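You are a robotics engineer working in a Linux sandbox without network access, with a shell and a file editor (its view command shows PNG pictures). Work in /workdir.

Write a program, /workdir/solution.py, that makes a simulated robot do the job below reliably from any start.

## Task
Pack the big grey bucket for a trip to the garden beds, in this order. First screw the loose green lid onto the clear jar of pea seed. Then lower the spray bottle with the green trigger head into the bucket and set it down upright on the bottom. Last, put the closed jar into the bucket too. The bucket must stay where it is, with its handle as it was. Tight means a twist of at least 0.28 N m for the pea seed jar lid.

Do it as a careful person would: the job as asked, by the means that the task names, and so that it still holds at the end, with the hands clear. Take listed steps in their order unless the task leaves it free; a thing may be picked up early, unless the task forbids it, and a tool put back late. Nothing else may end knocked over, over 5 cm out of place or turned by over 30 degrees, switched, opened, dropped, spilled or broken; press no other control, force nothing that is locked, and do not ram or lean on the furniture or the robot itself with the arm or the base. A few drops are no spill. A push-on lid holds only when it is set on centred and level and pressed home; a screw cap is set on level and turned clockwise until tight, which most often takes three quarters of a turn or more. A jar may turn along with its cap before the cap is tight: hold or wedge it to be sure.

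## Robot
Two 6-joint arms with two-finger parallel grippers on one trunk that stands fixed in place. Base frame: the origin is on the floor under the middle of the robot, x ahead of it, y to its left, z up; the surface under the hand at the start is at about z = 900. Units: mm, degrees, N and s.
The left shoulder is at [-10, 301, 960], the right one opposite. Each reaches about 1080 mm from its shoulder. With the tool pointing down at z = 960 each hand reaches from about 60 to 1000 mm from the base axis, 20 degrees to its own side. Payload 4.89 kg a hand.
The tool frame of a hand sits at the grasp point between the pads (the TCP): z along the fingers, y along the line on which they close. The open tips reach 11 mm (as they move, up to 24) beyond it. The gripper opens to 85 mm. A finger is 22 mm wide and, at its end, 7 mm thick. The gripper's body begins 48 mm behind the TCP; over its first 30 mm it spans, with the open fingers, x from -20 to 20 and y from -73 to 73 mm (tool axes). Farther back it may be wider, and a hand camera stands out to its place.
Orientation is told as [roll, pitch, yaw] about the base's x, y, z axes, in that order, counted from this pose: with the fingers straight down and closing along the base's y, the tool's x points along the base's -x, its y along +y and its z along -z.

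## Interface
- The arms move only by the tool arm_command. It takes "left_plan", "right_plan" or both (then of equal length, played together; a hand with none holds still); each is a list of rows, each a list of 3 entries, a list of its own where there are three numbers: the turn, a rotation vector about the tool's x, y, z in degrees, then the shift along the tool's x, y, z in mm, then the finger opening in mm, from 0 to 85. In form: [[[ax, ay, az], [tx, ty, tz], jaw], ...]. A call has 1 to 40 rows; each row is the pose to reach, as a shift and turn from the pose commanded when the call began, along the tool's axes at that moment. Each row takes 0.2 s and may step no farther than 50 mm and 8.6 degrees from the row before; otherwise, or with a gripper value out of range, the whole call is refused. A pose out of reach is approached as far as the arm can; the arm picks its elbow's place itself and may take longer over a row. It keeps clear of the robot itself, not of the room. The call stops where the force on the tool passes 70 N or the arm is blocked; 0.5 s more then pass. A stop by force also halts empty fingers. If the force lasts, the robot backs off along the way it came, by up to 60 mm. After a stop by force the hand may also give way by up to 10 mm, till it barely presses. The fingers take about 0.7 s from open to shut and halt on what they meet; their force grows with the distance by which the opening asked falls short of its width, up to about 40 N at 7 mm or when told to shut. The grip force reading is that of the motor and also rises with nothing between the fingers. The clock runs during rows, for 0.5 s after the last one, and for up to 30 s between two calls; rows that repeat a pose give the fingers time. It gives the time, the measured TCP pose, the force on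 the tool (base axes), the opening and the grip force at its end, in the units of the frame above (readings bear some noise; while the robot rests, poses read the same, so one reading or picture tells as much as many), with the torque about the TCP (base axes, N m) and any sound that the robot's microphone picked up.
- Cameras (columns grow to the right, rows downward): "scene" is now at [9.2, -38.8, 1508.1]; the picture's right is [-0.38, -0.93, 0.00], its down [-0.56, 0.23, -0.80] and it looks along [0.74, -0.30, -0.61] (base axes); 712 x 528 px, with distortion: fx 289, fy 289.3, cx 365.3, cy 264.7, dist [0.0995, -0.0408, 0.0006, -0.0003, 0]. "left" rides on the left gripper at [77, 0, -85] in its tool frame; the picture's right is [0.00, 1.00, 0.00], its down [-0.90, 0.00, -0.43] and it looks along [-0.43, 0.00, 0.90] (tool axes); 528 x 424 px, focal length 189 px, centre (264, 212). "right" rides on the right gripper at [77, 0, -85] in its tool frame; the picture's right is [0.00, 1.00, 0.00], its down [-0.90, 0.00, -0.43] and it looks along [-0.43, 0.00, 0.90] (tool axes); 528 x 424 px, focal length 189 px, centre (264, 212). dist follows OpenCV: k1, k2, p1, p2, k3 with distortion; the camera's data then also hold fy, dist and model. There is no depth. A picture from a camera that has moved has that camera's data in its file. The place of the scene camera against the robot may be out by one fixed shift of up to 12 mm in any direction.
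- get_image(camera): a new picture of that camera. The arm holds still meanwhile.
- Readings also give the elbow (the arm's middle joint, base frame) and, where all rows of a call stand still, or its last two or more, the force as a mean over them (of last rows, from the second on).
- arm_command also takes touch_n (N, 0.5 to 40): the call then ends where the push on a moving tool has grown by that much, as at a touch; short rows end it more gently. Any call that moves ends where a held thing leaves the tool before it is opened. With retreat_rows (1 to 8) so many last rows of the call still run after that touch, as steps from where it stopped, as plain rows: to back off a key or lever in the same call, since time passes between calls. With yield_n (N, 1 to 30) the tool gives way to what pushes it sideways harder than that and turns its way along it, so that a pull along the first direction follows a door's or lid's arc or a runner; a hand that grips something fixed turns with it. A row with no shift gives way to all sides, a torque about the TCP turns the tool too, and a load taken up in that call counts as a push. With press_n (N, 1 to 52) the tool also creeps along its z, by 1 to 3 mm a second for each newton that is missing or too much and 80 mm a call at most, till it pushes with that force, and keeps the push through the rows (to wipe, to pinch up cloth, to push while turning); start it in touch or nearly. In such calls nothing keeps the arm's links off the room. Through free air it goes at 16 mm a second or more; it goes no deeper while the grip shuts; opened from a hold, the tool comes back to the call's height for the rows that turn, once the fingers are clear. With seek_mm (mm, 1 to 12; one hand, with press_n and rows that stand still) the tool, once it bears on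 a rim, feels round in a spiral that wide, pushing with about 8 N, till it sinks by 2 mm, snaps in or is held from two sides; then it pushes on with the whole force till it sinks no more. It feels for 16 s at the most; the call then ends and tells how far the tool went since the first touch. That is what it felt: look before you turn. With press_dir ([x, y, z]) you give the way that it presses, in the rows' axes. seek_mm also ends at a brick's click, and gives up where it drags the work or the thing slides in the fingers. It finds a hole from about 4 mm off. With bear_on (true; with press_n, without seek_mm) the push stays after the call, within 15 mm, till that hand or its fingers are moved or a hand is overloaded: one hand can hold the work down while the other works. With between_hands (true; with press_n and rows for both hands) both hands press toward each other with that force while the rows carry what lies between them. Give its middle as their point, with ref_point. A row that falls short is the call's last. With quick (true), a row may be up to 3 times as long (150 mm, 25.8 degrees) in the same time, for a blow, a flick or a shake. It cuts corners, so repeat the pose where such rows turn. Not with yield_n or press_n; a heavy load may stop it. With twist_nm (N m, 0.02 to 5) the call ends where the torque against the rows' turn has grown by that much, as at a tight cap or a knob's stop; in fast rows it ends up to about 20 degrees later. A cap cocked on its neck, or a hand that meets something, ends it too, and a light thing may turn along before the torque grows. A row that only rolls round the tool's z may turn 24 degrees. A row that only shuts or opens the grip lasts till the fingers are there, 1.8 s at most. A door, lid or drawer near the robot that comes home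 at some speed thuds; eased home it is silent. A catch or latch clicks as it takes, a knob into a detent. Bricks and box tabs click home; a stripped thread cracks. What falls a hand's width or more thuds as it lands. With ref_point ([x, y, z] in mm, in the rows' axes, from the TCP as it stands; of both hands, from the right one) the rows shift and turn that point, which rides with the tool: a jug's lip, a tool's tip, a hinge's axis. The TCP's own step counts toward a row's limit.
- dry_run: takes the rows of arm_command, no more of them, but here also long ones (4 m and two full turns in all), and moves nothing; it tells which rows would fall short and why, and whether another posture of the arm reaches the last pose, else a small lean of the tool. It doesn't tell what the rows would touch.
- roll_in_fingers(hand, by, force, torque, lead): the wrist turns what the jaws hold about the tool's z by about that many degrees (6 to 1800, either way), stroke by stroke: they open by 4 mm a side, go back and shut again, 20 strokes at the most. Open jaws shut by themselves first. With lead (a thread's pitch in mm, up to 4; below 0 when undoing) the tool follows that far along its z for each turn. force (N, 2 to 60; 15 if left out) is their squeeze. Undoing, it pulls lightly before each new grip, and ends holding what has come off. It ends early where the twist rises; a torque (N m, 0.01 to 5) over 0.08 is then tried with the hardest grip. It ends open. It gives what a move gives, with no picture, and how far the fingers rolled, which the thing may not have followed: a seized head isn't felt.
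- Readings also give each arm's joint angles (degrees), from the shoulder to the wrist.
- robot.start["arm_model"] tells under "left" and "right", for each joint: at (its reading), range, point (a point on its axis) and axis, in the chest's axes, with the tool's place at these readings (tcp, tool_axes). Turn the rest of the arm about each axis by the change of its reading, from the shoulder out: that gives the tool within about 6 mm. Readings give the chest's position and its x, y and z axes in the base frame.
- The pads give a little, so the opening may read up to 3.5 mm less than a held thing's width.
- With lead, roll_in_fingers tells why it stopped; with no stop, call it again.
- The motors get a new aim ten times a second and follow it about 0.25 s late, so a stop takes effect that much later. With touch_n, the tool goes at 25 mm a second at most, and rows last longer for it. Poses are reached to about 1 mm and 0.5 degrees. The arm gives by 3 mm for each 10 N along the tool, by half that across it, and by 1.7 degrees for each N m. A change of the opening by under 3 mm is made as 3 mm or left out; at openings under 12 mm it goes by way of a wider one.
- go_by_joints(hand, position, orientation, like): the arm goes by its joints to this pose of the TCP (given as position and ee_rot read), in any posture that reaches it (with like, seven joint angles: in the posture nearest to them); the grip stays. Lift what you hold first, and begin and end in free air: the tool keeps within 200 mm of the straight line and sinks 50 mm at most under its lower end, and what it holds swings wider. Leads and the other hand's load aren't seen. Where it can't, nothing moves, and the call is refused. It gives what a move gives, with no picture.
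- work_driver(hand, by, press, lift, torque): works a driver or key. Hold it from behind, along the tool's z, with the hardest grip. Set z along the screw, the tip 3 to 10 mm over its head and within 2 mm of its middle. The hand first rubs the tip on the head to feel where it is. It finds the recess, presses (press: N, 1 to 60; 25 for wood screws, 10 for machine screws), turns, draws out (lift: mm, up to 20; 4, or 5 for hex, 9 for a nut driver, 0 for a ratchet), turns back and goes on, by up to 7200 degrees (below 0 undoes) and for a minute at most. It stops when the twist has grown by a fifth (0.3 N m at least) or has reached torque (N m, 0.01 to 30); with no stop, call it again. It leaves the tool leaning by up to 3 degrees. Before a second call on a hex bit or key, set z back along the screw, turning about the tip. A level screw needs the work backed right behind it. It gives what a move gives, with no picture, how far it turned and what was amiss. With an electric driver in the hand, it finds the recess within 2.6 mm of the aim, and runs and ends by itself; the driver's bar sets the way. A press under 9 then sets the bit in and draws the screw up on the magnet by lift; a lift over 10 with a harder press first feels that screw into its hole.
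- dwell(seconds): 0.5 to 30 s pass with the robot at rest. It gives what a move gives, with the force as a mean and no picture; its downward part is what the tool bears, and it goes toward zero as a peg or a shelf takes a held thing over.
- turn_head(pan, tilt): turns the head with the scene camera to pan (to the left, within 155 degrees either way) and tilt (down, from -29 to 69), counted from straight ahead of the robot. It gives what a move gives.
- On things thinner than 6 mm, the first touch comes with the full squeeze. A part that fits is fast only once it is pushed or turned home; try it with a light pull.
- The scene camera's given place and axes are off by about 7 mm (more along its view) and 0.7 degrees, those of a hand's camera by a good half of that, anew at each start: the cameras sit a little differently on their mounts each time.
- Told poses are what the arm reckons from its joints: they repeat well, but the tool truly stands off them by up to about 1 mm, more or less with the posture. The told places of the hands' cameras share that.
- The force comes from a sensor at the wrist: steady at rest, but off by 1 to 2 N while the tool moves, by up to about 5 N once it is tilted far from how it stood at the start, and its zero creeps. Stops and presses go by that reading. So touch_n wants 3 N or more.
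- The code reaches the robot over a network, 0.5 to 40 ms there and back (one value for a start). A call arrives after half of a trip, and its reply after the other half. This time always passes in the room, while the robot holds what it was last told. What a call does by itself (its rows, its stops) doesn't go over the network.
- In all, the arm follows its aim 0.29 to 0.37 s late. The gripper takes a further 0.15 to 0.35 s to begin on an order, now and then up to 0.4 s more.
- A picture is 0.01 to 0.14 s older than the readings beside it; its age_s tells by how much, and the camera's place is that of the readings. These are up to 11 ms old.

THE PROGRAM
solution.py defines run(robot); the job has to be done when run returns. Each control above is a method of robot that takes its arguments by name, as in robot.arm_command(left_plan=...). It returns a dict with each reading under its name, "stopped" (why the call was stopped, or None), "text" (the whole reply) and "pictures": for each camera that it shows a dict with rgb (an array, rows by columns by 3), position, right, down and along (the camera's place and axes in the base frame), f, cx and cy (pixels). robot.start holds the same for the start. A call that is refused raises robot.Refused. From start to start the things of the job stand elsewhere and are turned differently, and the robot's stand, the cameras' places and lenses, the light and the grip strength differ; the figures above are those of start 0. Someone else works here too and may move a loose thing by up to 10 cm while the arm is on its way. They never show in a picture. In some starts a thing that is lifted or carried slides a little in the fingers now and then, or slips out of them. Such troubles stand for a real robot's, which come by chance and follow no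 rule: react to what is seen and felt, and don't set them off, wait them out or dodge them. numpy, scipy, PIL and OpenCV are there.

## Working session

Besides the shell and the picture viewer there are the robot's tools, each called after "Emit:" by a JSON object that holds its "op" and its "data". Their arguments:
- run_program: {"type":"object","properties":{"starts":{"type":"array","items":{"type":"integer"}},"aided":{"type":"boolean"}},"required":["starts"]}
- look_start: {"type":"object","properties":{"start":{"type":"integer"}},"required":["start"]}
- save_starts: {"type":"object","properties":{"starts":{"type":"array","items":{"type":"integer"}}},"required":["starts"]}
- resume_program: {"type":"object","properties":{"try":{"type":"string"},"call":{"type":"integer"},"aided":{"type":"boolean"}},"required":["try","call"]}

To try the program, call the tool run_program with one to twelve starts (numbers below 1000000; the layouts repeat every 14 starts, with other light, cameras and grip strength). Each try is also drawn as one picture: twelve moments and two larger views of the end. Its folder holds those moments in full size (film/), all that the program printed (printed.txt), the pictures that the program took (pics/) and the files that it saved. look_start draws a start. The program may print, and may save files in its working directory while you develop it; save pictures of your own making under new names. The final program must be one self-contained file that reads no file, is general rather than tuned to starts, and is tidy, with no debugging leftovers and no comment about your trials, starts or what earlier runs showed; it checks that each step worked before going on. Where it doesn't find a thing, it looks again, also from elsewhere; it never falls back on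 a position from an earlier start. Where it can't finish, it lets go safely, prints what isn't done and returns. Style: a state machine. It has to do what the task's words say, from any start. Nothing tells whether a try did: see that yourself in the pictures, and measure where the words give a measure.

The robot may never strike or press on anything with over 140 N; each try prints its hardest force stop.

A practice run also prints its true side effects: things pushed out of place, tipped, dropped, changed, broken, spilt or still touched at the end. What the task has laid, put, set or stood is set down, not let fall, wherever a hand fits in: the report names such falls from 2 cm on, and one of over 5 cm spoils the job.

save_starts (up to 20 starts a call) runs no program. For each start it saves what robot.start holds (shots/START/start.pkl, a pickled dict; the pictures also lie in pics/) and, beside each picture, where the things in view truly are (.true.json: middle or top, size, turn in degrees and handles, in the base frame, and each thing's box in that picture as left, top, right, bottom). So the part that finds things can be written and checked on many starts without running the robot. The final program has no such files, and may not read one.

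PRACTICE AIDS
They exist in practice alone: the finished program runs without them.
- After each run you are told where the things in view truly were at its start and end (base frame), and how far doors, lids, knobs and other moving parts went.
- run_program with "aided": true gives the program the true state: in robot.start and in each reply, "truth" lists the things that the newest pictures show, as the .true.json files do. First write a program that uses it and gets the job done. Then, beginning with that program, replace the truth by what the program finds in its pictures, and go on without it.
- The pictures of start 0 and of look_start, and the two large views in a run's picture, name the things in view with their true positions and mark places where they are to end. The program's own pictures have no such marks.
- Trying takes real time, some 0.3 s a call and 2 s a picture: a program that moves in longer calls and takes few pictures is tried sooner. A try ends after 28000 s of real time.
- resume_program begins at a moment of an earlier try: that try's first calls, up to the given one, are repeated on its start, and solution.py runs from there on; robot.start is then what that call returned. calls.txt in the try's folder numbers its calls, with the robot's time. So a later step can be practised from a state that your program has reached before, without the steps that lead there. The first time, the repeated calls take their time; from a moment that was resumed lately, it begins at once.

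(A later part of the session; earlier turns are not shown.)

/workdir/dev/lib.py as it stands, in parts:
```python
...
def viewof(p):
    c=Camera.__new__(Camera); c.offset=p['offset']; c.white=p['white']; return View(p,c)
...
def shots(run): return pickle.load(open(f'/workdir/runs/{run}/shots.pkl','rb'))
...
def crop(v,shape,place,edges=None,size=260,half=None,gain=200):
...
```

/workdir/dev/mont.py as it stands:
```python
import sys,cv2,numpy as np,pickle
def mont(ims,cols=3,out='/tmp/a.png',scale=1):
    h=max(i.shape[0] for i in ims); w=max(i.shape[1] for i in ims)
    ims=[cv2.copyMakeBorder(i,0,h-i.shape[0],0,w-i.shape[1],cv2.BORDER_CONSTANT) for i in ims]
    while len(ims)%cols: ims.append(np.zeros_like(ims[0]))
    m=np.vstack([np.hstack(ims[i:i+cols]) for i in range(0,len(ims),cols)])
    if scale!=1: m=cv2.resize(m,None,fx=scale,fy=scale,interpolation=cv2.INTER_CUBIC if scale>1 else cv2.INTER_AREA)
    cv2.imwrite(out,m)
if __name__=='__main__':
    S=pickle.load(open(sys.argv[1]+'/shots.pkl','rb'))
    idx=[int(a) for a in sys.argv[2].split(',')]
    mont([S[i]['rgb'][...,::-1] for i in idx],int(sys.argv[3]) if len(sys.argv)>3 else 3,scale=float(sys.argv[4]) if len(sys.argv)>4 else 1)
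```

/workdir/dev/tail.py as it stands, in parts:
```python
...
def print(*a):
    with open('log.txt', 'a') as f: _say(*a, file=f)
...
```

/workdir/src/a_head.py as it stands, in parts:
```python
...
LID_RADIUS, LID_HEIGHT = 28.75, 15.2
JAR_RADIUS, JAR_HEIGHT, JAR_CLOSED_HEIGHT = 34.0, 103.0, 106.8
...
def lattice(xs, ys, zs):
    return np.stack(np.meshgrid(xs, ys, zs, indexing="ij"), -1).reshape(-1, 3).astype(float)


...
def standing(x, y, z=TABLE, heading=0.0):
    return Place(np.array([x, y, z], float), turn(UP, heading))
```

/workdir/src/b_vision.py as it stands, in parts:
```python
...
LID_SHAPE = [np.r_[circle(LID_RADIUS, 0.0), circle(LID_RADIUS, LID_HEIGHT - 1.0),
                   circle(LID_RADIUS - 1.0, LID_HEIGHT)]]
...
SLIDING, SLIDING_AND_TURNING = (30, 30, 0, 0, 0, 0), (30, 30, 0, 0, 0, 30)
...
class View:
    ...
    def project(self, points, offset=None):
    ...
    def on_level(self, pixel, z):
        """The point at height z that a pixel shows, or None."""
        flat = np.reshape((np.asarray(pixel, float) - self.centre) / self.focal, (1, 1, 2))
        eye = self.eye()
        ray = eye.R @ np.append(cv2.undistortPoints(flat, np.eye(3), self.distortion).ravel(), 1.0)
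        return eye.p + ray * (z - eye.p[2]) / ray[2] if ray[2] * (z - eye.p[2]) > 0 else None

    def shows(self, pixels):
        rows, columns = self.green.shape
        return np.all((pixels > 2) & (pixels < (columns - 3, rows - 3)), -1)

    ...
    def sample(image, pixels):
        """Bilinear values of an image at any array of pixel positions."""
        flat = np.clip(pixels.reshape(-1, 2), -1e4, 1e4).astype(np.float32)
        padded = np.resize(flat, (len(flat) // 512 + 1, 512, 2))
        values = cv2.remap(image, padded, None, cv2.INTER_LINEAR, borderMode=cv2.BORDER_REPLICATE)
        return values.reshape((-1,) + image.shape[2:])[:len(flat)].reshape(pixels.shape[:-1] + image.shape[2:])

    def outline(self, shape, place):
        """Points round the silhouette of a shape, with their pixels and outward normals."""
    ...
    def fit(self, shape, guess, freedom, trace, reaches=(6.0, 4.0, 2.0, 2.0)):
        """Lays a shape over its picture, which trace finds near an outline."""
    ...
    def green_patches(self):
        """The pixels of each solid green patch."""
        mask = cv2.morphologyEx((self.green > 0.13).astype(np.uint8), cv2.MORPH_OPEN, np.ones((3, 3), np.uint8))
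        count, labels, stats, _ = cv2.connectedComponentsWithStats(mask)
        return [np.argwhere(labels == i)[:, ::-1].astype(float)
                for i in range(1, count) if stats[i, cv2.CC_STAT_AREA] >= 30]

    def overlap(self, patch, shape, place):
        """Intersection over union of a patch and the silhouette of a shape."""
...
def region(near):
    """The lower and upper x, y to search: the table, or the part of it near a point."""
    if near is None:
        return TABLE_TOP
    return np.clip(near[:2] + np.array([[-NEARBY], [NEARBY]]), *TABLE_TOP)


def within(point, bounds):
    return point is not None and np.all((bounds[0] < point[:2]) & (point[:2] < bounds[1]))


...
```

```bash
cd /workdir; cut -c1-215 runs/014_start1/log.txt | head -130
```

```text
== survey #0 t=0.0
   [0] bucket [786.1  55.8   0. ] sup 0.89 err [-47.9 -19.2   0. ]
   [0] bottle [ 549.5 -325.  -102.5] sup 0.98 err [-19.8  -5.8   0.5]
   [0] jar [399.1 -56.    0. ] sup 0.82 err [-13.9 -13.    0. ]
   [0] lid [579.2 161.3   0. ] sup 1.00 
== measure #4 t=6.1
   [1] jar [411.7 -42.    0. ] sup 1.00 err [-1.3  1.   0. ]
   [2] jar [412.  -44.3   0. ] sup 0.99 err [-1.  -1.3  0. ]
   [3] jar [411.4 -42.1   0. ] sup 1.00 err [-1.6  0.9  0. ]
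   [4] jar [414.  -41.8   0. ] sup 1.00 err [1.  1.2 0. ]
   [5] bucket [831.9  72.4   0. ] sup 0.82 err [-2.1 -2.6  0. ]
   [6] bottle [ 568.2 -318.9 -102.4] sup 0.96 err [-1.   0.4  0.6]
   [7] jar [415.1 -39.6   0. ] sup 1.00 err [2.1 3.4 0. ]
   [8] jar [410.  -38.9   0. ] sup 1.00 err [-3.   4.1  0. ]
   [9] jar [414.8 -39.8   0. ] sup 1.00 err [1.8 3.2 0. ]
   [10] jar [413.3 -45.4   0. ] sup 1.00 err [ 0.3 -2.4  0. ]
== take_lid #29 t=64.2
   [11] lid [598.5 181.2   0. ] sup 0.95 err [-1.5  1.2  0. ]
   [12] lid [598.5 181.3   0. ] sup 0.89 err [-1.5  1.3  0. ]
   grip 57.70 [ 0.1 -0.1  0. ] [0. 0. 0.]
   [13] in hand lid gap 57.0 F 32.0 [ 0.  -0.3 -0.4] believed [598.8 181.  925.2   0.1  -0.1  -0.2] seen [598.7 180.9 925.8   0.1   0.2  -0.2] sup 0.84 true [600. 179. 926. -79.   0.]
== hold_jar #39 t=84.2
   hold 30 35.00
   [14] jar [413.3 -42.8   0. ] sup 0.92 err [0.3 0.2 0. ]
== seat_lid #47 t=102.8
   [15] in hand lid gap 57.0 F 31.7 [ 0.5 -0.3 -0.3] believed [ 598.6  180.7 1005.5    0.1    0.2   -0.2] seen [ 598.7  180.8 1005.4    0.1    0.7   -0.2] sup 0.82 true [ 600.  179. 1006.  -79.    0.]
   [16] in hand lid gap 57.0 F 31.5 [0.1 0.3 0. ] believed [ 413.7  -42.8 1049.9   -0.2    0.2  125.5] seen [ 412.   -42.  1050.9    0.4    0.6  125.5] sup 0.76 true [ 412.  -43. 1050.   47.    0.]
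   [16] jar [412.3 -41.1   0. ] sup 0.64 err [-0.7  1.9  0. ]
   [17] in hand lid gap 57.0 F 31.2 [ 0.  -0.3  0. ] believed [ 412.8  -41.4 1016.2    0.2   -0.2  125.5] seen [ 413.   -41.9 1016.9   -1.    -1.1  125.5] sup 0.69 true [ 413.  -43. 1015.   47.    1.]
   #54 arm_command ['stopped in row 11 (left hand): the force on the tool changed by as much as was asked; the commanded ']
   seat stopped in row 11 (left hand): the force on the tool changed [412.6 -41.8 995.8  -0.3   0.  125.4] [ 0.2 -0.4  0.7]
   [18] in hand lid gap 57.0 F 31.5 [ 0.2 -0.4  0.7] believed [412.6 -41.8 995.8  -0.3   0.  125.4] seen [413.6 -42.3 994.7   4.6   3.5 125.4] sup 0.71 true [413. -43. 994.  47.   0.]
== screw_lid #55 t=114.8
   twist 0.00 -0.00 994.65 0.00 0.97
   twist 89.70 -0.08 993.75 -0.90 0.83
   twist 179.80 -0.08 992.76 -1.90 0.83
   #58 arm_command ['stopped in row 18 (left hand): the torque grew by the amount asked; the commanded pose is now the me']
   twist 263.40 0.45 991.75 -2.90 1.37
== leave_jar #60 t=131.2
== measure #73 t=163.0
   [19] bucket [829.8  72.1   0. ] sup 0.74 err [-4.2 -2.9  0. ]
   [20] bottle [ 568.2 -319.  -102.6] sup 0.99 err [-1.   0.3  0.4]
== pack_bottle #77 t=170.7
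   [21] bottle [ 568.3 -318.9 -102.6] sup 0.96 err [-1.   0.3  0.4]
   plan 12.16 [ 754.9   23.9 1194.6    3.2   -5.   -18.6] [   0.    0.  204.    0.  -49. -180.]
   [22] bottle [ 568.5 -319.3 -102.6] sup 0.93 err [-0.7 -0.   0.4]
   grip 25.90 [-1.2  1.   3.1] [ 0.2 -0.2  0.1]
   [23] in hand bottle gap 24.1 F 34.8 [-1.8  1.1 -2.3] believed [ 569.2 -319.3  924.8   -0.1   -0.2 -102.6] seen [ 569.5 -316.   911.7   -0.1   -0.2 -102.6] sup 0.83 true [ 569.1 -316.2  911.  -102.     1. ]
   [24] in hand bottle gap 24.1 F 34.6 [-1.8  1.1 -2.8] believed [ 492.9 -332.1 1049.9   -0.    -0.1 -102.6] seen [ 493.  -332.4 1050.1   -0.    -0.1 -102.6] sup 0.84 true [ 493.1 -332.2 1049.  -102.     1. ]
   [25] in hand bottle gap 24.1 F 34.8 [-1.6 -4.3 -5.6] believed [ 650.7  -42.9 1194.7    3.3   -5.   -18.6] seen [ 651.6  -42.4 1189.2    3.3   -5.   -18.6] sup 0.63 true [ 645.5  -50.7 1183.   -19.     9. ]
   replan 13.79 [ 758.9   15.9 1191.9    0.8   -1.3    1.1]
   [26] in hand bottle gap 24.1 F 35.2 [-1.5 -3.3 -4.6] believed [ 562.4  -97.6 1269.7    3.7   -4.8  -18.7] seen [ 562.4  -97.4 1269.7    3.7   -4.8  -18.7] sup 0.64 true [ 557.5 -106.7 1263.   -19.     9. ]
   [27] in hand bottle gap 24.1 F 35.0 [-1.1 -4.5 -5.9] believed [ 654.4  -49.4 1269.3    0.8   -1.3    1.1] seen [ 652.9  -49.3 1271.5    0.8   -1.3    1.1] sup 0.73 true [ 657.   -51.2 1267.     1.     5. ]
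   [28] in hand bottle gap 24.1 F 34.8 [-1.2 -4.  -6.1] believed [ 759.4   15.2 1192.2    0.8   -1.3    1.1] seen [ 759.6   14.7 1192.1    0.8   -1.3    1.1] sup 0.77 true [ 763.    12.8 1187.     1.     5. ]
   [29] in hand bottle gap 24.1 F 34.8 [-1.2 -4.  -6.1] believed [ 759.6   14.7 1192.1    0.8   -1.3    1.1] seen [ 759.5   14.6 1192.3    0.8   -1.3    1.1] sup 0.75 true [ 763.    12.8 1188.     1.     5. ]
   [30] in hand bottle gap 24.1 F 35.3 [-0.7 -4.2 -5.3] believed [854.6  35.7 934.2  -0.1   0.2   1. ] seen [854.5  36.1 930.4  -0.1   0.2   1. ] sup 0.75 true [861.   35.8 928.    1.    4. ]
   #105 arm_command ['stopped in row 16 (right hand): the force on the tool changed by as much as was asked; the commanded']
   touch stopped in row 16 (right hand): the force on the tool change [856.4  35.5 906.5  -0.1  -0.2   1. ] -5.30 [-0.6 -4.  -2.9]
   [31] bottle [869.3  35.6  -0. ] sup 0.84 err [-0.7  0.6 -0. ]
== pack_jar #114 t=257.3
   plan left 18.57 [ 768.4   64.6 1203.4   -8.5  -18.8  181.7]
   [32] jar [411.9 -41.1   0. ] sup 0.80 err [-1.1  1.9  0. ]
   [33] jar [411.7 -40.9 -52.6] sup 0.89 err [-1.3  2.1  0. ]
   grip 57.70 [-0.2  0.   2.9] [ 0.1 -0.  -0. ]
   [34] in hand jar gap 57.7 F 34.2 [ 0.1 -0.5 -1.8] believed [410.9 -41.4 925.4   0.    0.1 -52.7] seen [408.7 -40.2 925.8   0.    0.1 -52.7] sup 0.75 true [ 411.  -44.  924. -115.    0.]
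   [35] in hand jar gap 57.7 F 34.4 [ 0.2 -0.1 -1.5] believed [ 357.1   28.4 1269.7    0.     0.1  -52.7] seen [ 356.3   28.6 1270.1    0.     0.1  -52.7] sup 0.66 true [ 360.   25. 1268. -115.    0.]
   [36] in hand jar gap 57.7 F 34.4 [-0.3  0.1 -1.4] believed [ 663.   118.5 1269.7   -8.3  -18.9 -178.2] seen [ 660.2  117.7 1269.1   -8.3  -18.9 -178.2] sup 0.68 true [ 642.  122. 1250.  118.   20.]
   [37] in hand jar gap 57.7 F 35.0 [-0.5  0.3 -1.9] believed [ 767.6   63.2 1203.2   -8.5  -18.8 -178.7] seen [ 767.8   63.6 1203.2   -8.5  -18.8 -178.7] sup 0.71 true [ 750.   68. 1184.  118.   20.]
   [38] in hand jar gap 57.7 F 35.0 [-0.5  0.3 -1.9] believed [ 767.8   63.6 1203.2   -8.5  -18.8 -178.7] seen [ 767.7   63.6 1203.4   -8.5  -18.8 -178.7] sup 0.69 true [ 750.   68. 1184.  118.   20.]
   [39] in hand jar gap 57.7 F 34.5 [ 0.3 -0.3 -0.8] believed [ 788.3   83.2  934.3   -0.1   -0.2 -178.2] seen [ 788.2   82.9  933.7   -0.1   -0.2 -178.2] sup 0.59 true [786.  80. 931. 120.   1.]
   #137 arm_command ['stopped in row 17 (left hand): the force on the tool changed by as much as was asked; the commanded ']
   touch stopped in row 17 (left hand): the force on the tool changed [ 787.2   83.   906.3   -0.1    0.3 -178.2] -0.80 [ 0.2 -0.4  0.6]
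   [40] jar NOT FOUND true [785.  80. 904. 120.   0.]
   [41] jar NOT FOUND true [785.  80. 904. 120.   0.]
   [42] jar NOT FOUND true [785.  80. 904. 120.   0.]
   [43] jar NOT FOUND true [785.  80. 904. 120.   0.]
pack_jar: the jar is not to be seen
== recover #156 t=354.1
== survey #159 t=360.6
   [44] jar NOT FOUND true [785.  80. 904. 120.   0.]
   [45] jar NOT FOUND true [785.  80. 904. 120.   0.]
   [46] jar NOT FOUND true [785.  80. 904. 120.   0.]
   [47] jar NOT FOUND true [785.  80. 904. 120.   0.]
   [48] jar NOT FOUND true [785.  80. 904. 120.   0.]
   [49] jar NOT FOUND true [785.  80. 904. 120.   0.]
   [50] jar NOT FOUND true [785.  80. 904. 120.   0.]
   [51] jar NOT FOUND true [785.  80. 904. 120.   0.]
survey: not found: jar
== recover #181 t=390.0
== survey #183 t=392.6
   [52] jar NOT FOUND true [785.  80. 904. 120.   0.]
   [53] jar NOT FOUND true [785.  80. 904. 120.   0.]
   [54] jar NOT FOUND true [785.  80. 904. 120.   0.]
   [55] jar NOT FOUND true [785.  80. 904. 120.   0.]
   [56] jar NOT FOUND true [785.  80. 904. 120.   0.]
   [57] jar NOT FOUND true [785.  80. 904. 120.   0.]
   [58] jar NOT FOUND true [785.  80. 904. 120.   0.]
   [59] jar NOT FOUND true [785.  80. 904. 120.   0.]
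survey: not found: jar
== recover #205 t=422.4
== survey #207 t=424.9
   [60] jar NOT FOUND true [785.  80. 904. 120.   0.]
   [61] jar NOT FOUND true [785.  80. 904. 120.   0.]
   [62] jar NOT FOUND true [785.  80. 904. 120.   0.]
   [63] jar NOT FOUND true [785.  80. 904. 120.   0.]
   [64] jar NOT FOUND true [785.  80. 904. 120.   0.]
   [65] jar NOT FOUND true [785.  80. 904. 120.   0.]
   [66] jar NOT FOUND true [785.  80. 904. 120.   0.]
   [67] jar NOT FOUND true [785.  80. 904. 120.   0.]
survey: not found: jar
== recover #229 t=454.9
== survey #231 t=457.4
   [68] jar NOT FOUND true [785.  80. 904. 120.   0.]
   [69] jar NOT FOUND true [785.  80. 904. 120.   0.]
   [70] jar NOT FOUND true [785.  80. 904. 120.   0.]
   [71] jar NOT FOUND true [785.  80. 904. 120.   0.]
   [72] jar NOT FOUND true [785.  80. 904. 120.   0.]
   [73] jar NOT FOUND true [785.  80. 904. 120.   0.]
   [74] jar NOT FOUND true [785.  80. 904. 120.   0.]
   [75] jar NOT FOUND true [785.  80. 904. 120.   0.]
survey: not found: jar
== recover #253 t=487.5
== survey #255 t=490.1
   [76] jar NOT FOUND true [785.  80. 904. 120.   0.]
   [77] jar NOT FOUND true [785.  80. 904. 120.   0.]
   [78] jar NOT FOUND true [785.  80. 904. 120.   0.]
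   [79] jar NOT FOUND true [785.  80. 904. 120.   0.]
   [80] jar NOT FOUND true [785.  80. 904. 120.   0.]
   [81] jar NOT FOUND true [785.  80. 904. 120.   0.]
   [82] jar NOT FOUND true [785.  80. 904. 120.   0.]
```

```bash
cd /workdir && for r in 014_start2 014_start4; do echo $r; grep -A60 "== seat_lid" runs/$r/log.txt | cut -c1-215 | grep -v "arm_command" ; done; python3 dev/mont.py runs/014_start1 40,41,42,43,23,25 3 1
```

```text
014_start2
== seat_lid #47 t=98.3
   [15] in hand lid gap 57.6 F 43.5 [-0.3 -0.4 -0.4] believed [ 648.6  230.7 1004.6    0.     0.3   -0.1] seen [ 648.9  230.9 1004.8    0.     0.9   -0.1] sup 0.85 true [ 650.  230. 1005.  -90.    0.]
   [16] in hand lid gap 57.6 F 43.4 [-0.8  0.8 -0.2] believed [ 636.7   14.  1049.    -0.2   -0.3  140.7] seen [ 635.4   14.3 1048.9    1.     1.   140.7] sup 0.81 true [ 636.   14. 1048.   51.    1.]
   [16] jar [636.2  14.3   0. ] sup 0.65 err [-0.8  1.3  0. ]
   [17] in hand lid gap 57.6 F 43.2 [-0.2 -0.1 -0.1] believed [ 635.9   13.8 1016.8    0.4    0.3  140.7] seen [ 636.    13.7 1017.3    0.1   -0.1  140.7] sup 0.78 true [ 636.   14. 1017.   51.    0.]
   seat stopped in row 8 (left hand): the force on the tool changed  [ 636.4   14.5 1002.8   -0.1   -0.3  140.2] [0.2 0.4 0.8]
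   seek [636.6  13.5 995.    0.3  -0.1 140.2] [-0.2 -0.3  0.7]
   [18] in hand lid gap 57.6 F 43.5 [-0.2 -0.3  0.7] believed [636.6  13.5 995.    0.3  -0.1 140.2] seen [637.9  12.7 994.7   4.7   5.2 140.2] sup 0.71 true [637.  14. 994.  50.   0.]
== screw_lid #57 t=113.3
   twist 0.00 0.01 994.70 0.00 -0.08
   twist 89.93 -0.07 993.70 -1.00 -0.02
   twist 180.03 0.00 992.80 -1.90 -0.10
   twist 261.32 0.35 991.60 -3.10 0.18
   twist 263.42 0.50 991.60 -3.10 0.48
== leave_jar #63 t=130.4
== measure #73 t=155.2
   [19] bucket [ 852.  -190.4    0. ] sup 0.74 err [2.  0.6 0. ]
   [20] bottle [ 614.  -263.3  -80.3] sup 0.99 err [-1.3 -0.1 -0.3]
== pack_bottle #77 t=160.7
   [21] bottle [ 614.1 -263.4  -80.4] sup 0.97 err [-1.2 -0.2 -0.4]
   plan 13.86 [ 772.2 -209.5 1191.     0.    -0.   -13.9] [   0.     0.   204.     0.   -34.7 -180. ]
   [22] bottle [ 614.7 -263.7  -80.3] sup 0.99 err [-0.5 -0.5 -0.3]
   grip 24.10 [-2.  -0.6  1.6] [ 0.1 -0.1  0.1]
   [23] in hand bottle gap 24.1 F 43.2 [-1.7 -1.4 -3.7] believed [ 615.4 -263.7  925.3    0.    -0.1  -80.3] seen [ 615.1 -263.8  925.4    0.    -0.1  -80.3] sup 0.86 true [ 615.3 -263.2  925.   -80.     0. ]
   [24] in hand bottle gap 24.1 F 43.9 [-1.3 -1.2 -3.1] believed [ 448.7 -311.3 1270.     0.    -0.1  -80.3] seen [ 448.9 -311.5 1270.     0.    -0.1  -80.3] sup 0.85 true [ 448.3 -310.2 1270.   -80.     0. ]
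   [25] in hand bottle gap 24.1 F 43.4 [-1.5 -1.1 -4.5] believed [ 558.9 -272.7 1270.3   -0.    -0.   -13.7] seen [ 558.9 -272.7 1268.4   -0.    -0.   -13.7] sup 0.77 true [ 557.3 -272.6 1270.   -14.     0. ]
   [26] in hand bottle gap 24.1 F 43.4 [-1.2 -0.4 -3. ] believed [ 771.7 -209.6 1190.3    0.1   -0.   -13.7] seen [ 771.9 -209.3 1190.4    0.1   -0.   -13.7] sup 0.68 true [ 771.3 -209.6 1192.   -14.     0. ]
   [27] in hand bottle gap 24.1 F 43.4 [-1.2 -0.4 -3. ] believed [ 771.9 -209.3 1190.4    0.1   -0.   -13.7] seen [ 771.9 -209.3 1190.4    0.1   -0.   -13.7] sup 0.67 true [ 771.3 -209.6 1192.   -14.     0. ]
   [28] in hand bottle gap 24.1 F 43.5 [-1.4 -1.3 -3.2] believed [ 864.4 -232.8  934.     0.1   -0.   -13.7] seen [ 864.7 -232.6  934.1    0.1   -0.   -13.7] sup 0.54 true [ 863.3 -232.6  935.   -14.     0. ]
   touch stopped in row 20 (right hand): the force on the tool change [ 863.6 -233.4  902.9   -0.3    0.1  -14.2] -3.20 [-0.6 -1.4 -0.6]
   [29] bottle [ 861.7 -233.3  -14.8] sup 0.77 err [-0.6  0.2 -0.8]
== pack_jar #106 t=233.9
   plan right 14.52 [ 811.9 -147.8 1204.     6.   -20.9  154.3]
   [30] jar [636.5  12.4   0. ] sup 0.91 err [-0.5 -0.6  0. ]
   [31] jar [636.1  11.6  36.9] sup 0.91 err [-0.9 -1.4  0. ]
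   grip 57.20 [ 0.2  0.8 -0.1] [-0.1  0.   0. ]
   [32] in hand jar gap 57.2 F 43.2 [-0.4  0.3 -2.1] believed [636.8  11.5 925.3  -0.1  -0.2  36.9] seen [635.   10.4 925.9  -0.1  -0.2  36.9] sup 0.76 true [ 637.   13.  925. -100.    0.]
   [33] in hand jar gap 57.2 F 42.7 [ 0.2  0.  -2.3] believed [ 462.4 -119.4 1269.3    0.1   -0.    36.9] seen [ 462.4 -119.7 1269.9    0.1   -0.    36.9] sup 0.68 true [ 465. -118. 1269. -100.    0.]
   [34] in hand jar gap 57.2 F 43.6 [-0.2  0.4 -1.9] believed [ 586.7 -229.9 1269.6    6.   -21.   154.3] seen [ 586.  -229.5 1269.6    6.   -21.   154.3] sup 0.59 true [ 566. -234. 1255.   17.   22.]
   [35] in hand jar gap 57.2 F 43.7 [-0.2 -0.4 -1.7] believed [ 810.7 -147.  1203.3    6.   -20.5  154.3] seen [ 810.6 -147.1 1203.1    6.   -20.5  154.3] sup 0.59 true [ 791. -151. 1189.   17.   21.]
   [36] in hand jar gap 57.2 F 43.7 [-0.2 -0.4 -1.7] believed [ 810.6 -147.1 1203.1    6.   -20.5  154.3] seen [ 810.3 -147.1 1203.1    6.   -20.5  154.3] sup 0.59 true [ 791. -151. 1189.   17.   21.]
   [37] in hand jar gap 57.2 F 43.5 [-0.1 -0.1 -1.1] believed [ 816.9 -158.   934.2   -0.     0.1  153.9] seen [ 817.6 -158.6  934.3   -0.     0.1  153.9] sup 0.69 true [ 815. -157.  933.   17.    0.]
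   touch stopped in row 18 (right hand): the force on the tool change [ 816.  -158.3  905.2    0.     0.1  154.4] -1.10 [-0.1  0.2 -0.2]
   [38] jar [ 813.7 -156.6  154.4] sup 0.74 err [-0.3  0.4  0. ]
== inspect #137 t=307.2
   [39] bottle [ 861.8 -233.2  -14.8] sup 0.78 err [-0.5  0.4 -0.8]
Done: the lid is tight, and the bottle and the jar stand in the bucket.
014_start4
== seat_lid #48 t=102.5
   [15] in hand lid gap 57.6 F 21.9 [ 0.6 -0.5  0.4] believed [ 599.1  231.6 1004.7   -0.1    0.2   -0.1] seen [ 599.3  231.7 1004.8   -0.1    0.7   -0.1] sup 0.80 true [ 600.  231. 1005.  -90.    0.]
   [16] in hand lid gap 57.6 F 22.1 [ 0.2 -0.1  0. ] believed [ 401.   -32.3 1049.8   -0.1    0.   125.5] seen [ 402.3  -31.8 1050.2    0.7    0.6  125.5] sup 0.83 true [ 402.  -32. 1050.   36.    1.]
   [16] jar [400.2 -32.4   0. ] sup 0.62 err [0.2 0.6 0. ]
   [17] in hand lid gap 57.6 F 22.5 [ 0.7 -0.2  0.6] believed [ 399.6  -32.3 1016.4    0.2    0.1  125.4] seen [ 399.9  -32.4 1016.9   -0.4   -0.3  125.4] sup 0.79 true [ 399.  -32. 1016.   36.    0.]
   seat stopped in row 11 (left hand): the force on the tool changed [400.4 -32.7 995.4   0.2   0.1 125.4] [ 0.2 -1.1  1.3]
   [18] in hand lid gap 57.6 F 21.8 [ 0.2 -1.1  1.3] believed [400.4 -32.7 995.4   0.2   0.1 125.4] seen [401.1 -34.1 996.    3.4   2.4 125.4] sup 0.79 true [400. -33. 994.  36.   0.]
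== screw_lid #56 t=114.5
   twist 0.00 -0.00 995.98 0.00 0.11
   twist 90.20 -0.07 995.00 -1.00 0.04
   twist 179.91 -0.08 994.00 -2.00 0.08
   twist 263.40 0.31 993.01 -3.00 0.44
   twist 265.00 0.51 993.01 -3.00 0.67
== leave_jar #62 t=131.8
== measure #75 t=163.3
   [19] bucket [ 778.3 -115.9    0. ] sup 0.76 err [-0.7 -1.9  0. ]
   [20] bottle [ 762.8 -577.   105.8] sup 0.96 err [ 0.   0.6 -0.2]
== pack_bottle #79 t=170.2
   [21] bottle [ 762.7 -577.1  105.8] sup 0.99 err [-0.1  0.5 -0.2]
   plan 13.00 [ 702.1 -168.5 1193.6    1.7   -3.9   15.2] [  0.    0.  204.    0.  -15.8   0. ]
   [22] bottle [ 762.9 -577.6  105.8] sup 0.90 err [ 0.1  0.  -0.2]
   grip 23.60 [-1.  -0.1 -0.3] [ 0.1 -0.1 -0. ]
   [23] in hand bottle gap 23.6 F 21.6 [-0.8  0.1 -5.2] believed [ 763.5 -577.5  925.     0.1    0.   105.9] seen [ 763.2 -576.2  924.9    0.1    0.   105.9] sup 0.39 true [ 763.8 -577.6  924.   106.     0. ]
   [24] in hand bottle gap 23.6 F 21.3 [-0.5 -0.2 -5.6] believed [ 552.  -530.4 1050.6   -0.    -0.   105.9] seen [ 551.8 -529.2 1049.5   -0.    -0.   105.9] sup 0.54 true [ 551.8 -530.6 1050.   106.     0. ]
   [25] in hand bottle gap 23.6 F 22.1 [-0.3 -0.4 -5.3] believed [ 509.  -243.4 1192.7    1.8   -3.7   15.4] seen [ 508.5 -242.7 1193.3    1.8   -3.7   15.4] sup 0.56 true [ 501.3 -247.6 1190.    15.     4. ]
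   [26] in hand bottle gap 23.6 F 21.2 [-0.4 -0.6 -4.8] believed [ 702.6 -169.5 1194.     1.6   -4.    15. ] seen [ 702.7 -169.9 1193.6    1.6   -4.    15. ] sup 0.51 true [ 694.3 -173.6 1191.    15.     4. ]
   [27] in hand bottle gap 23.6 F 21.2 [-0.4 -0.6 -4.8] believed [ 702.7 -169.9 1193.6    1.6   -4.    15. ] seen [ 702.6 -169.9 1193.9    1.6   -4.    15. ] sup 0.52 true [ 694.3 -173.6 1191.    15.     4. ]
   [28] in hand bottle gap 23.6 F 21.2 [-1.  -0.7 -4.2] believed [789.7 -72.7 933.5   0.2  -0.1  15.3] seen [789.6 -72.7 933.6   0.2  -0.1  15.3] sup 0.53 true [789.3 -74.6 933.   15.    0. ]
   touch stopped in row 19 (right hand): the force on the tool change [790.1 -74.5 904.3  -0.2  -0.2  15.2] -4.20 [ 0.4 -0.3 -2.4]
   [29] bottle [789.3 -74.5  15. ] sup 0.85 err [-1.1  1.  -0. ]
== pack_jar #110 t=246.1
   plan right 13.87 [ 732.9 -171.6 1196.5    3.6   -8.4  204.8]
   [30] jar [398.8 -35.2   0. ] sup 0.87 err [-1.2 -0.2  0. ]
   [31] jar [399.1 -35.   48.6] sup 0.94 err [-0.9  0.   0. ]
   grip 56.80 [-0.2  0.2  0. ] [-0.1 -0.   0. ]
   [32] in hand jar gap 56.8 F 21.7 [-0.3  0.2 -2. ] believed [399.2 -35.6 924.7  -0.1   0.1  48.5] seen [397.5 -36.7 926.3  -0.1   0.1  48.5] sup 0.59 true [400. -35. 925. -40.   0.]
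   [33] in hand jar gap 56.8 F 21.1 [-0.6  0.7 -1.7] believed [ 347.5  -93.3 1270.    -0.     0.1   48.5] seen [ 347.6  -93.3 1270.    -0.     0.1   48.5] sup 0.61 true [ 350.  -92. 1269.  -40.    0.]
   [34] in hand jar gap 56.8 F 21.5 [-0.3 -0.7 -1.4] believed [ 632.9 -208.9 1269.4    3.8   -8.6 -155.1] seen [ 632.7 -207.5 1270.8    3.8   -8.6 -155.1] sup 0.59 true [ 623. -213. 1262.  116.    9.]
   [35] in hand jar gap 56.8 F 22.0 [-0.5 -0.5 -2.2] believed [ 732.3 -171.6 1196.7    3.8   -8.1 -155.7] seen [ 732.4 -172.1 1195.5    3.8   -8.1 -155.7] sup 0.65 true [ 723. -177. 1188.  116.    9.]
   [36] in hand jar gap 56.8 F 22.0 [-0.5 -0.5 -2.2] believed [ 732.4 -172.1 1195.5    3.8   -8.1 -155.7] seen [ 732.3 -172.2 1195.4    3.8   -8.1 -155.7] sup 0.64 true [ 723. -177. 1188.  116.    9.]
   [37] in hand jar gap 56.8 F 21.8 [-0.3  0.  -1.8] believed [ 743.3 -148.1  933.6   -0.1   -0.2 -155.1] seen [ 743.7 -148.1  933.9   -0.1   -0.2 -155.1] sup 0.66 true [ 741. -150.  932.  116.    0.]
   touch stopped in row 17 (right hand): the force on the tool change [ 742.  -148.4  906.1   -0.1   -0.2 -155.1] -1.80 [-0.5  0.6  0.1]
   [38] jar [ 738.8 -149.5 -155.1] sup 0.72 err [-0.2  0.5  0. ]
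== inspect #141 t=320.7
   [39] bottle [789.3 -74.5  14.8] sup 0.88 err [-1.   1.1 -0.2]
Done: the lid is tight, and the bottle and the jar stand in the bucket.
```

View /tmp/a.png

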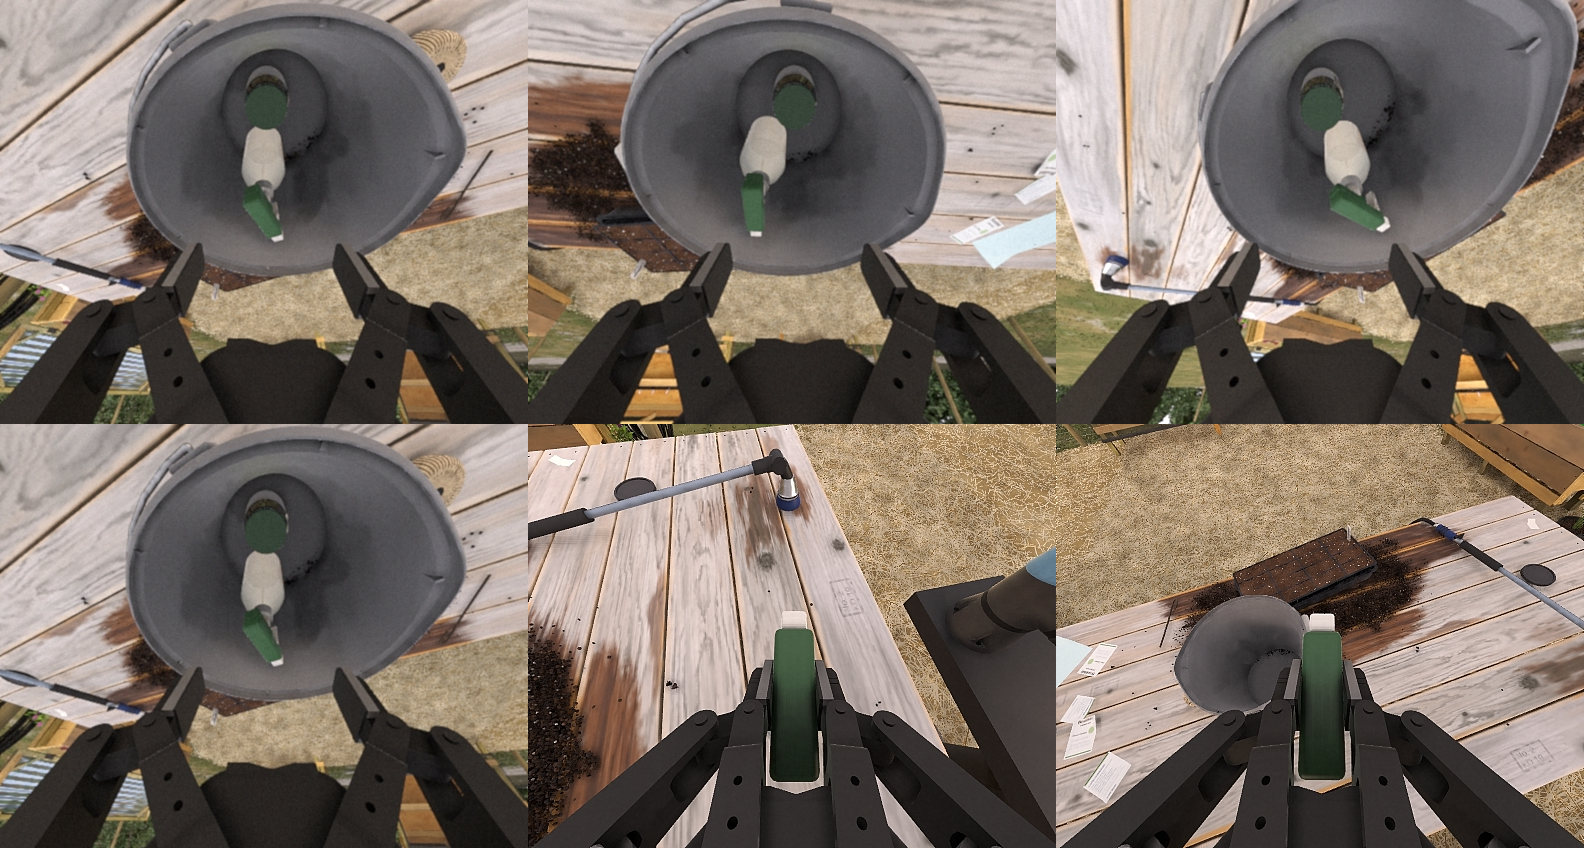

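```bash
cd /workdir && cat > /tmp/d.py <<'E'
exec(open('/workdir/dev/lib.py').read())
S=shots('014_start1'); ims=[]
for i in (40,41,42):
    p=S[i]; v=viewof(p); fl=904+JAR_CLOSED_HEIGHT-LID_HEIGHT
    for patch in v.green_patches():
        m=v.on_level(patch.mean(0),fl+7)
        if m is None or not within(m,region(np.array([785,80,0]))): continue
        P=standing(*m[:2],fl); s=v.fit(LID_SHAPE,P,SLIDING,v.green_edges)
        print(i,len(patch),m,v.overlap(patch,LID_SHAPE,P),s.support,s.place.p)
    P=standing(785,80,fl); s=v.fit(LID_SHAPE,P,SLIDING,v.green_edges); print(s.support,s.place.p)
    ims.append(crop(v,LID_SHAPE,P,s.edges,size=400,gain=400))
    o=v.outline(LID_SHAPE,P); c=o.pixels.mean(0).astype(int); g=v.green[c[1]-35:c[1]+35,c[0]-35:c[0]+35]; print(v.green[c[1],c[0]],v.smooth[c[1],c[0]])
    ims.append(cv2.resize(np.dstack([np.clip(g*800+60,0,255).astype(np.uint8)]*3),(400,400),interpolation=cv2.INTER_NEAREST))
mont(ims,4)
E
python3 /tmp/d.py
```

```text
40 89 [ 767.2   76.1 1002.6] 0.049609810479375696 0.8222222222222222 [786.   82.  995.6]
40 628 [ 791.2   82.3 1002.6] 0.39645345155161493 0.8222222222222222 [786.   82.  995.6]
0.8111111111111111 [785.9  82.  995.6]
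0.1255736 [0.3 0.4 0.3]
41 57 [ 774.4   70.6 1002.6] 0.03198653198653199 0.7692307692307693 [785.   83.5 995.6]
41 59 [ 781.3   88.9 1002.6] 0.035287081339712915 0.7802197802197802 [784.8  83.4 995.6]
41 44 [ 780.8  104.3 1002.6] 0.026331538001196888 0.7472527472527473 [784.9  83.5 995.6]
41 171 [ 795.1   83.6 1002.6] 0.11198428290766209 0.7692307692307693 [784.9  83.4 995.6]
0.7582417582417582 [784.9  83.4 995.6]
0.12679742 [0.3 0.4 0.3]
42 162 [ 776.    93.2 1002.6] 0.09070548712206047 0.6344086021505376 [785.   82.4 995.6]
42 500 [ 789.6   72.3 1002.6] 0.3331112591605596 0.6344086021505376 [785.1  82.4 995.6]
0.6413043478260869 [785.1  82.4 995.6]
0.12915044 [0.3 0.4 0.4]
```

View /tmp/a.png

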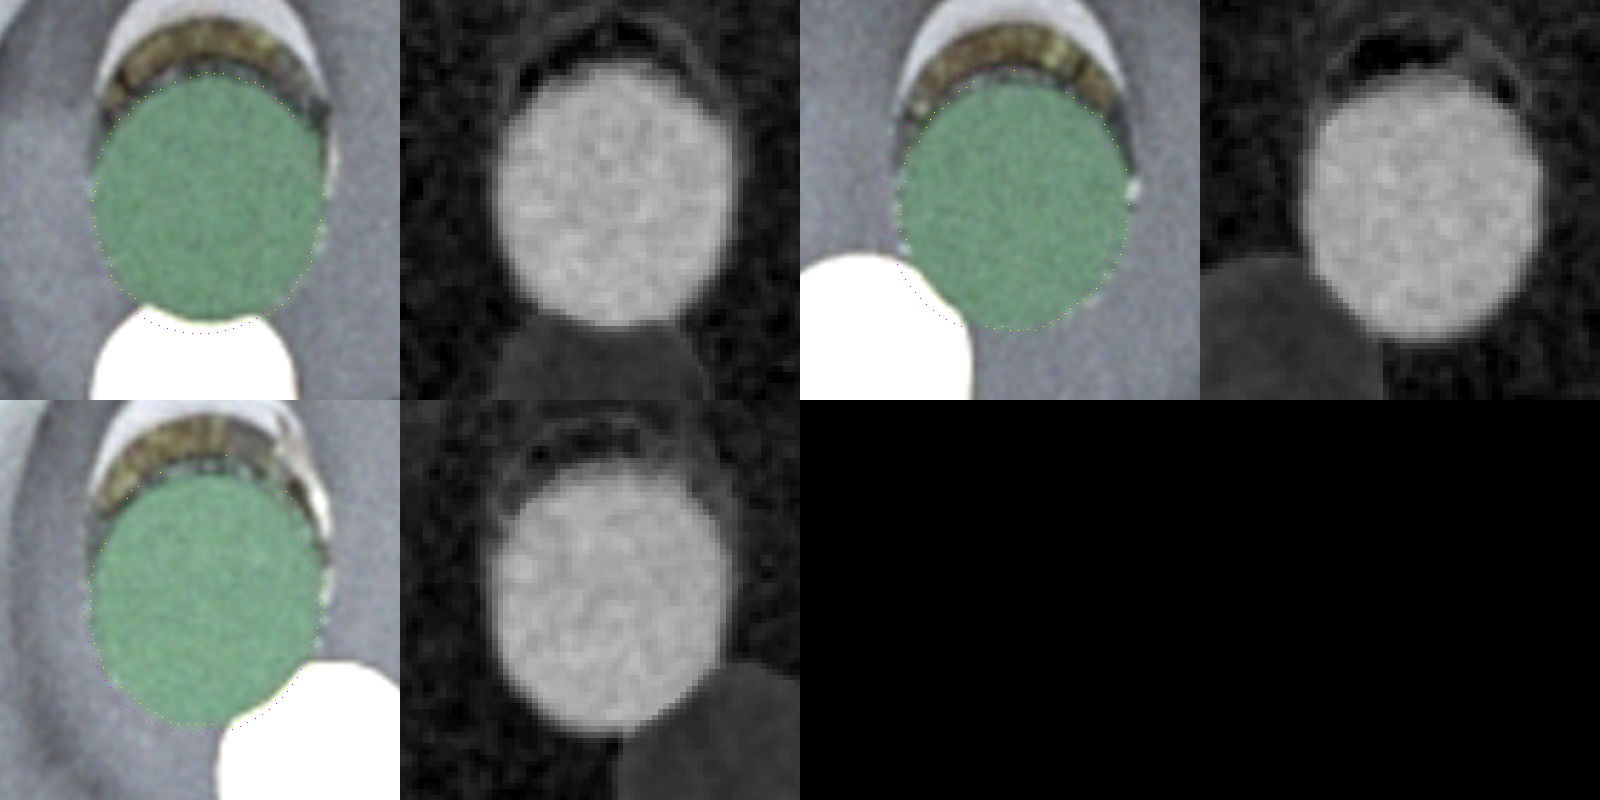

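```bash
cd /workdir && cat > /tmp/d.py <<'E'
exec(open('/workdir/dev/lib.py').read())
import os
for r in sorted(os.listdir('runs')):
    if not os.path.exists(f'runs/{r}/shots.pkl') or r<'010': continue
    out={}
    for i,p in enumerate(shots(r)):
        if p['cam']=='scene': continue
        v=viewof(p)
        for name,t in p['truth'].items():
            if name=='bucket' or (name=='jar' and t['size'][2]<105) or t['tilt']>3: continue
            if p['load'][0]==name: continue
            c=np.array([*t['centre'][:2],t['foot_top_z'][1]]); px=v.project(c+lattice([-4,0,4],[-4,0,4],[0]))
            if v.shows(px).all(): out.setdefault(name,[]).append(round(float(np.median(v.sample(v.green,px))),2))
    print(r,{k:sorted(x)[:12] for k,x in out.items()})
E
python3 /tmp/d.py
```

```text
010_start3 {'lid': [0.14, 0.15, 0.16, 0.21, 0.21, 0.21, 0.22, 0.22, 0.23, 0.23, 0.23, 0.23], 'bottle': [-0.11, -0.03, 0.21, 0.21, 0.21, 0.21, 0.21, 0.22, 0.22, 0.22]}
011_start0 {'lid': [0.12, 0.21, 0.22, 0.22, 0.22, 0.22, 0.23, 0.23], 'bottle': [0.22, 0.23]}
011_start1 {'lid': [0.17, 0.21, 0.21, 0.22, 0.23, 0.23, 0.23, 0.23], 'bottle': [0.22]}
011_start2 {'lid': [0.15, 0.15, 0.18, 0.21, 0.21, 0.21, 0.21, 0.22, 0.22, 0.22, 0.22, 0.22], 'bottle': [0.19, 0.2, 0.21, 0.22, 0.22]}
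011_start5 {'lid': [0.12, 0.21, 0.22, 0.22, 0.22, 0.22, 0.23, 0.23, 0.24], 'bottle': [0.22]}
011_start7 {'lid': [-0.03, 0.1, 0.22, 0.23, 0.24, 0.25], 'bottle': [-0.05, 0.22, 0.22, 0.23, 0.25]}
011_start8 {'lid': [0.2, 0.21, 0.21, 0.22, 0.22, 0.22, 0.23], 'bottle': [0.22]}
014_start1 {'lid': [-0.03, -0.02, -0.02, -0.02, -0.02, -0.02, -0.02, -0.02, -0.02, -0.02, -0.02, -0.02], 'bottle': [-0.02, 0.16, 0.16, 0.16, 0.16, 0.16, 0.17, 0.17, 0.17, 0.17, 0.18, 0.2]}
014_start2 {'lid': [0.14, 0.14, 0.15, 0.15, 0.16, 0.2, 0.21, 0.21, 0.21, 0.21, 0.22, 0.22], 'bottle': [-0.01, 0.14, 0.19, 0.2, 0.2, 0.21, 0.21, 0.21, 0.21, 0.21, 0.22, 0.22]}
014_start4 {'lid': [0.13, 0.13, 0.15, 0.15, 0.16, 0.16, 0.19, 0.19, 0.2, 0.2, 0.2, 0.21], 'bottle': [-0.01, 0.19, 0.2, 0.2, 0.2, 0.2, 0.21, 0.21, 0.21, 0.21, 0.21]}
```

```bash
cd /workdir && grep -A22 "== take_bottle" runs/010_start3/log.txt | cut -c1-220; grep -A18 "== take_bottle" runs/011_start2/log.txt | cut -c1-220 | grep -E "plan|in hand"; cat runs/014_start1/calls.txt | sed -n 78,100p | cut -c1-200
```

```text
   plan 14.15 [ 800.6 -232.  1191.     0.    -0.   -14.9] [   0.    0.  212.    0.  -39. -180.]
   [20] in hand bottle gap 24.1 F 44.0 [-1.  -1.2  1.4] believed [ 614.6 -264.5  900.3   -0.3    0.1  -80.5] seen [ 617.2 -281.9  901.3   -4.8   -0.6  -80.5] sup 0.56 true [ 615.3 -263.2  900.   -80.     0. ]
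   [21] in hand bottle gap 24.1 F 43.3 [-0.7 -0.5 -2.7] believed [ 614.3 -264.7  930.    -0.3    0.1  -80.5] seen [ 617.4 -283.3  930.9   -5.    -0.7  -80.5] sup 0.61 true [ 615.3 -263.2  930.   -80.     0. ]
   [22] in hand bottle gap 24.1 F 44.2 [-1.6 -1.  -3.2] believed [ 800.4 -231.2 1191.     0.3   -0.   -14.6] seen [ 764.7 -221.6 1194.6    3.    10.3  -14.6] sup 0.55 true [ 800.3 -231.6 1190.   -14.     0. ]
   plan right 13.15 [ 792.1 -203.5 1199.4    3.9  -13.5 -187.5]
78 173.4 s arm_command
79 173.4 s get_image
80 183.5 s arm_command
81 184.8 s arm_command
82 186.2 s arm_command
83 187.9 s arm_command
84 187.9 s get_image
85 191.5 s arm_command
86 193.6 s arm_command
87 195.2 s arm_command
88 195.2 s get_image
89 197.8 s arm_command
90 197.8 s get_image
91 204.1 s arm_command
92 205.2 s arm_command
93 205.2 s get_image
94 208.2 s arm_command
95 208.2 s get_image
96 210.9 s arm_command
97 210.9 s get_image
98 213.2 s arm_command
99 213.3 s get_image
100 213.3 s get_imagegrep: runs/010_start3/log.txt: No such file or directory
```

View /workdir/runs/014_start2/film.png

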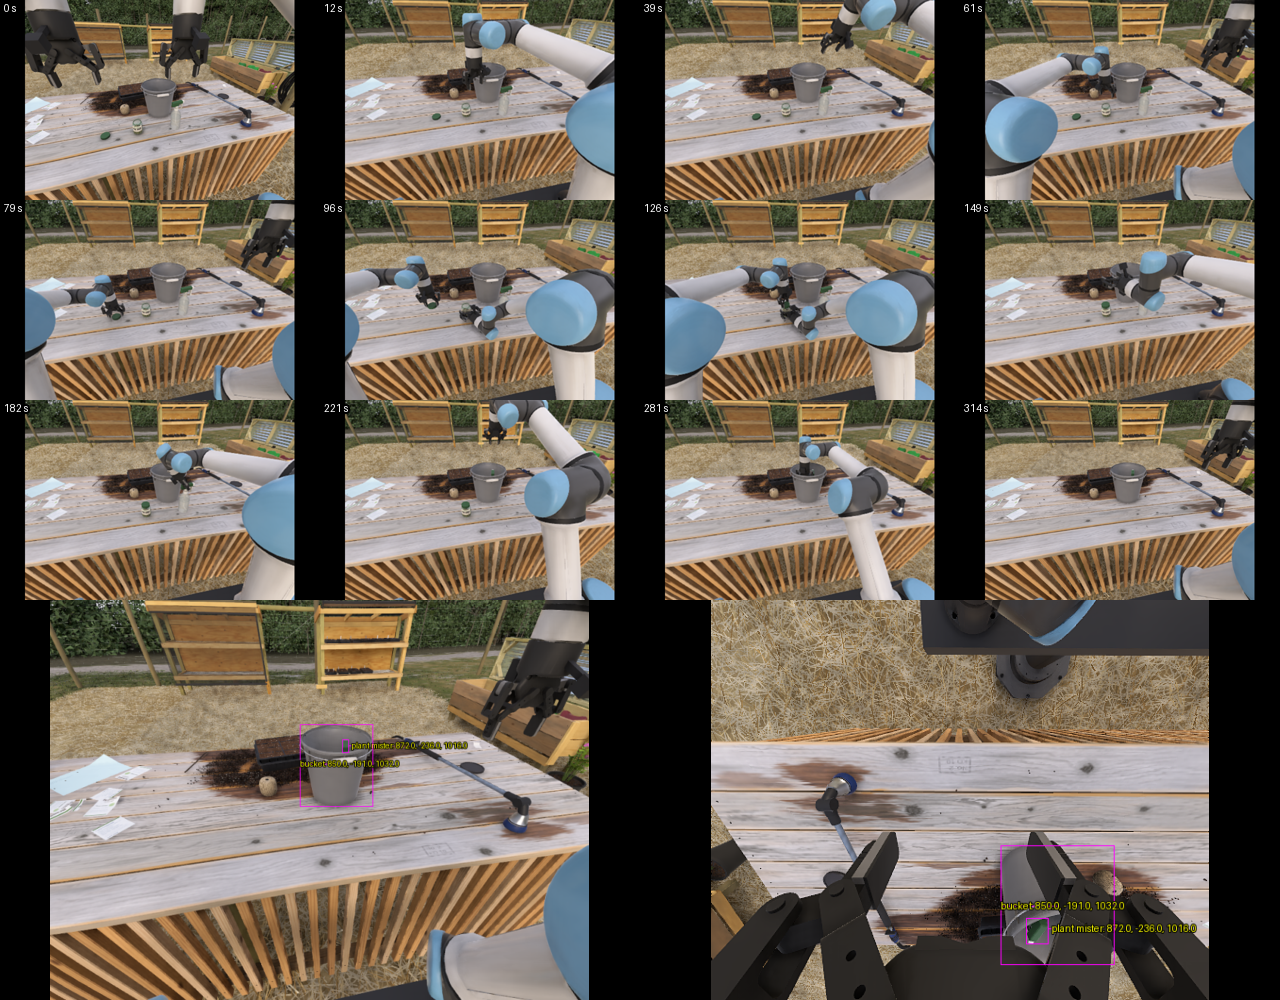

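```bash
cd /workdir && grep -E "plan|in hand bottle|touch" runs/010_start3/printed.txt | cut -c1-230; cat > /tmp/d.py <<'E'
exec(open('/workdir/dev/lib.py').read())
S=shots('014_start1'); ims=[]
for i in (22,23,24,25,28,30):
    im=S[i]['rgb'][150:424,130:400,::-1]; ims.append(cv2.resize(np.clip(im*1.8,0,255).astype(np.uint8),None,fx=1.9,fy=1.9,interpolation=cv2.INTER_CUBIC))
mont(ims,3)
E
python3 /tmp/d.py
```

```text
   plan 14.29 [ 756.9 -138.4 1191.     0.    -0.    39.9] [   0.     0.   212.     0.   -36.3 -180. ]
   [20] in hand bottle gap 24.0 believed [ 686.7 -328.6  900.2   -0.    -0.2  103.8] seen [ 681.7 -306.9  901.1    5.8    1.3  103.8] sup 0.69 true [ 686.4 -328.7  900.   104.     0. ]
   [21] in hand bottle gap 24.0 believed [ 686.5 -329.   929.8   -0.    -0.1  103.7] seen [ 681.3 -306.1  926.6    6.2    1.4  103.7] sup 0.71 true [ 685.4 -327.7  924.   104.     1. ]
   [22] in hand bottle gap 24.0 believed [ 757.2 -138.1 1190.6   -0.1   -0.1   40. ] seen [ 794.2 -106.9 1177.1    8.4  -10.3   40. ] sup 0.64 true [ 761.3 -134.4 1164.    40.     5. ]
   touch [757.9 -66.8 929.8  -0.   -0.3  39.5] [-1.  -1.3  1.3]
   plan right 5.87 [ 715.3 -133.2 1196.2    3.8   -7.8  221.6]
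   touch [ 742.8 -131.2  904.1   -0.1    0.1 -138.3] [-0.6 -0.6  0.8]
```

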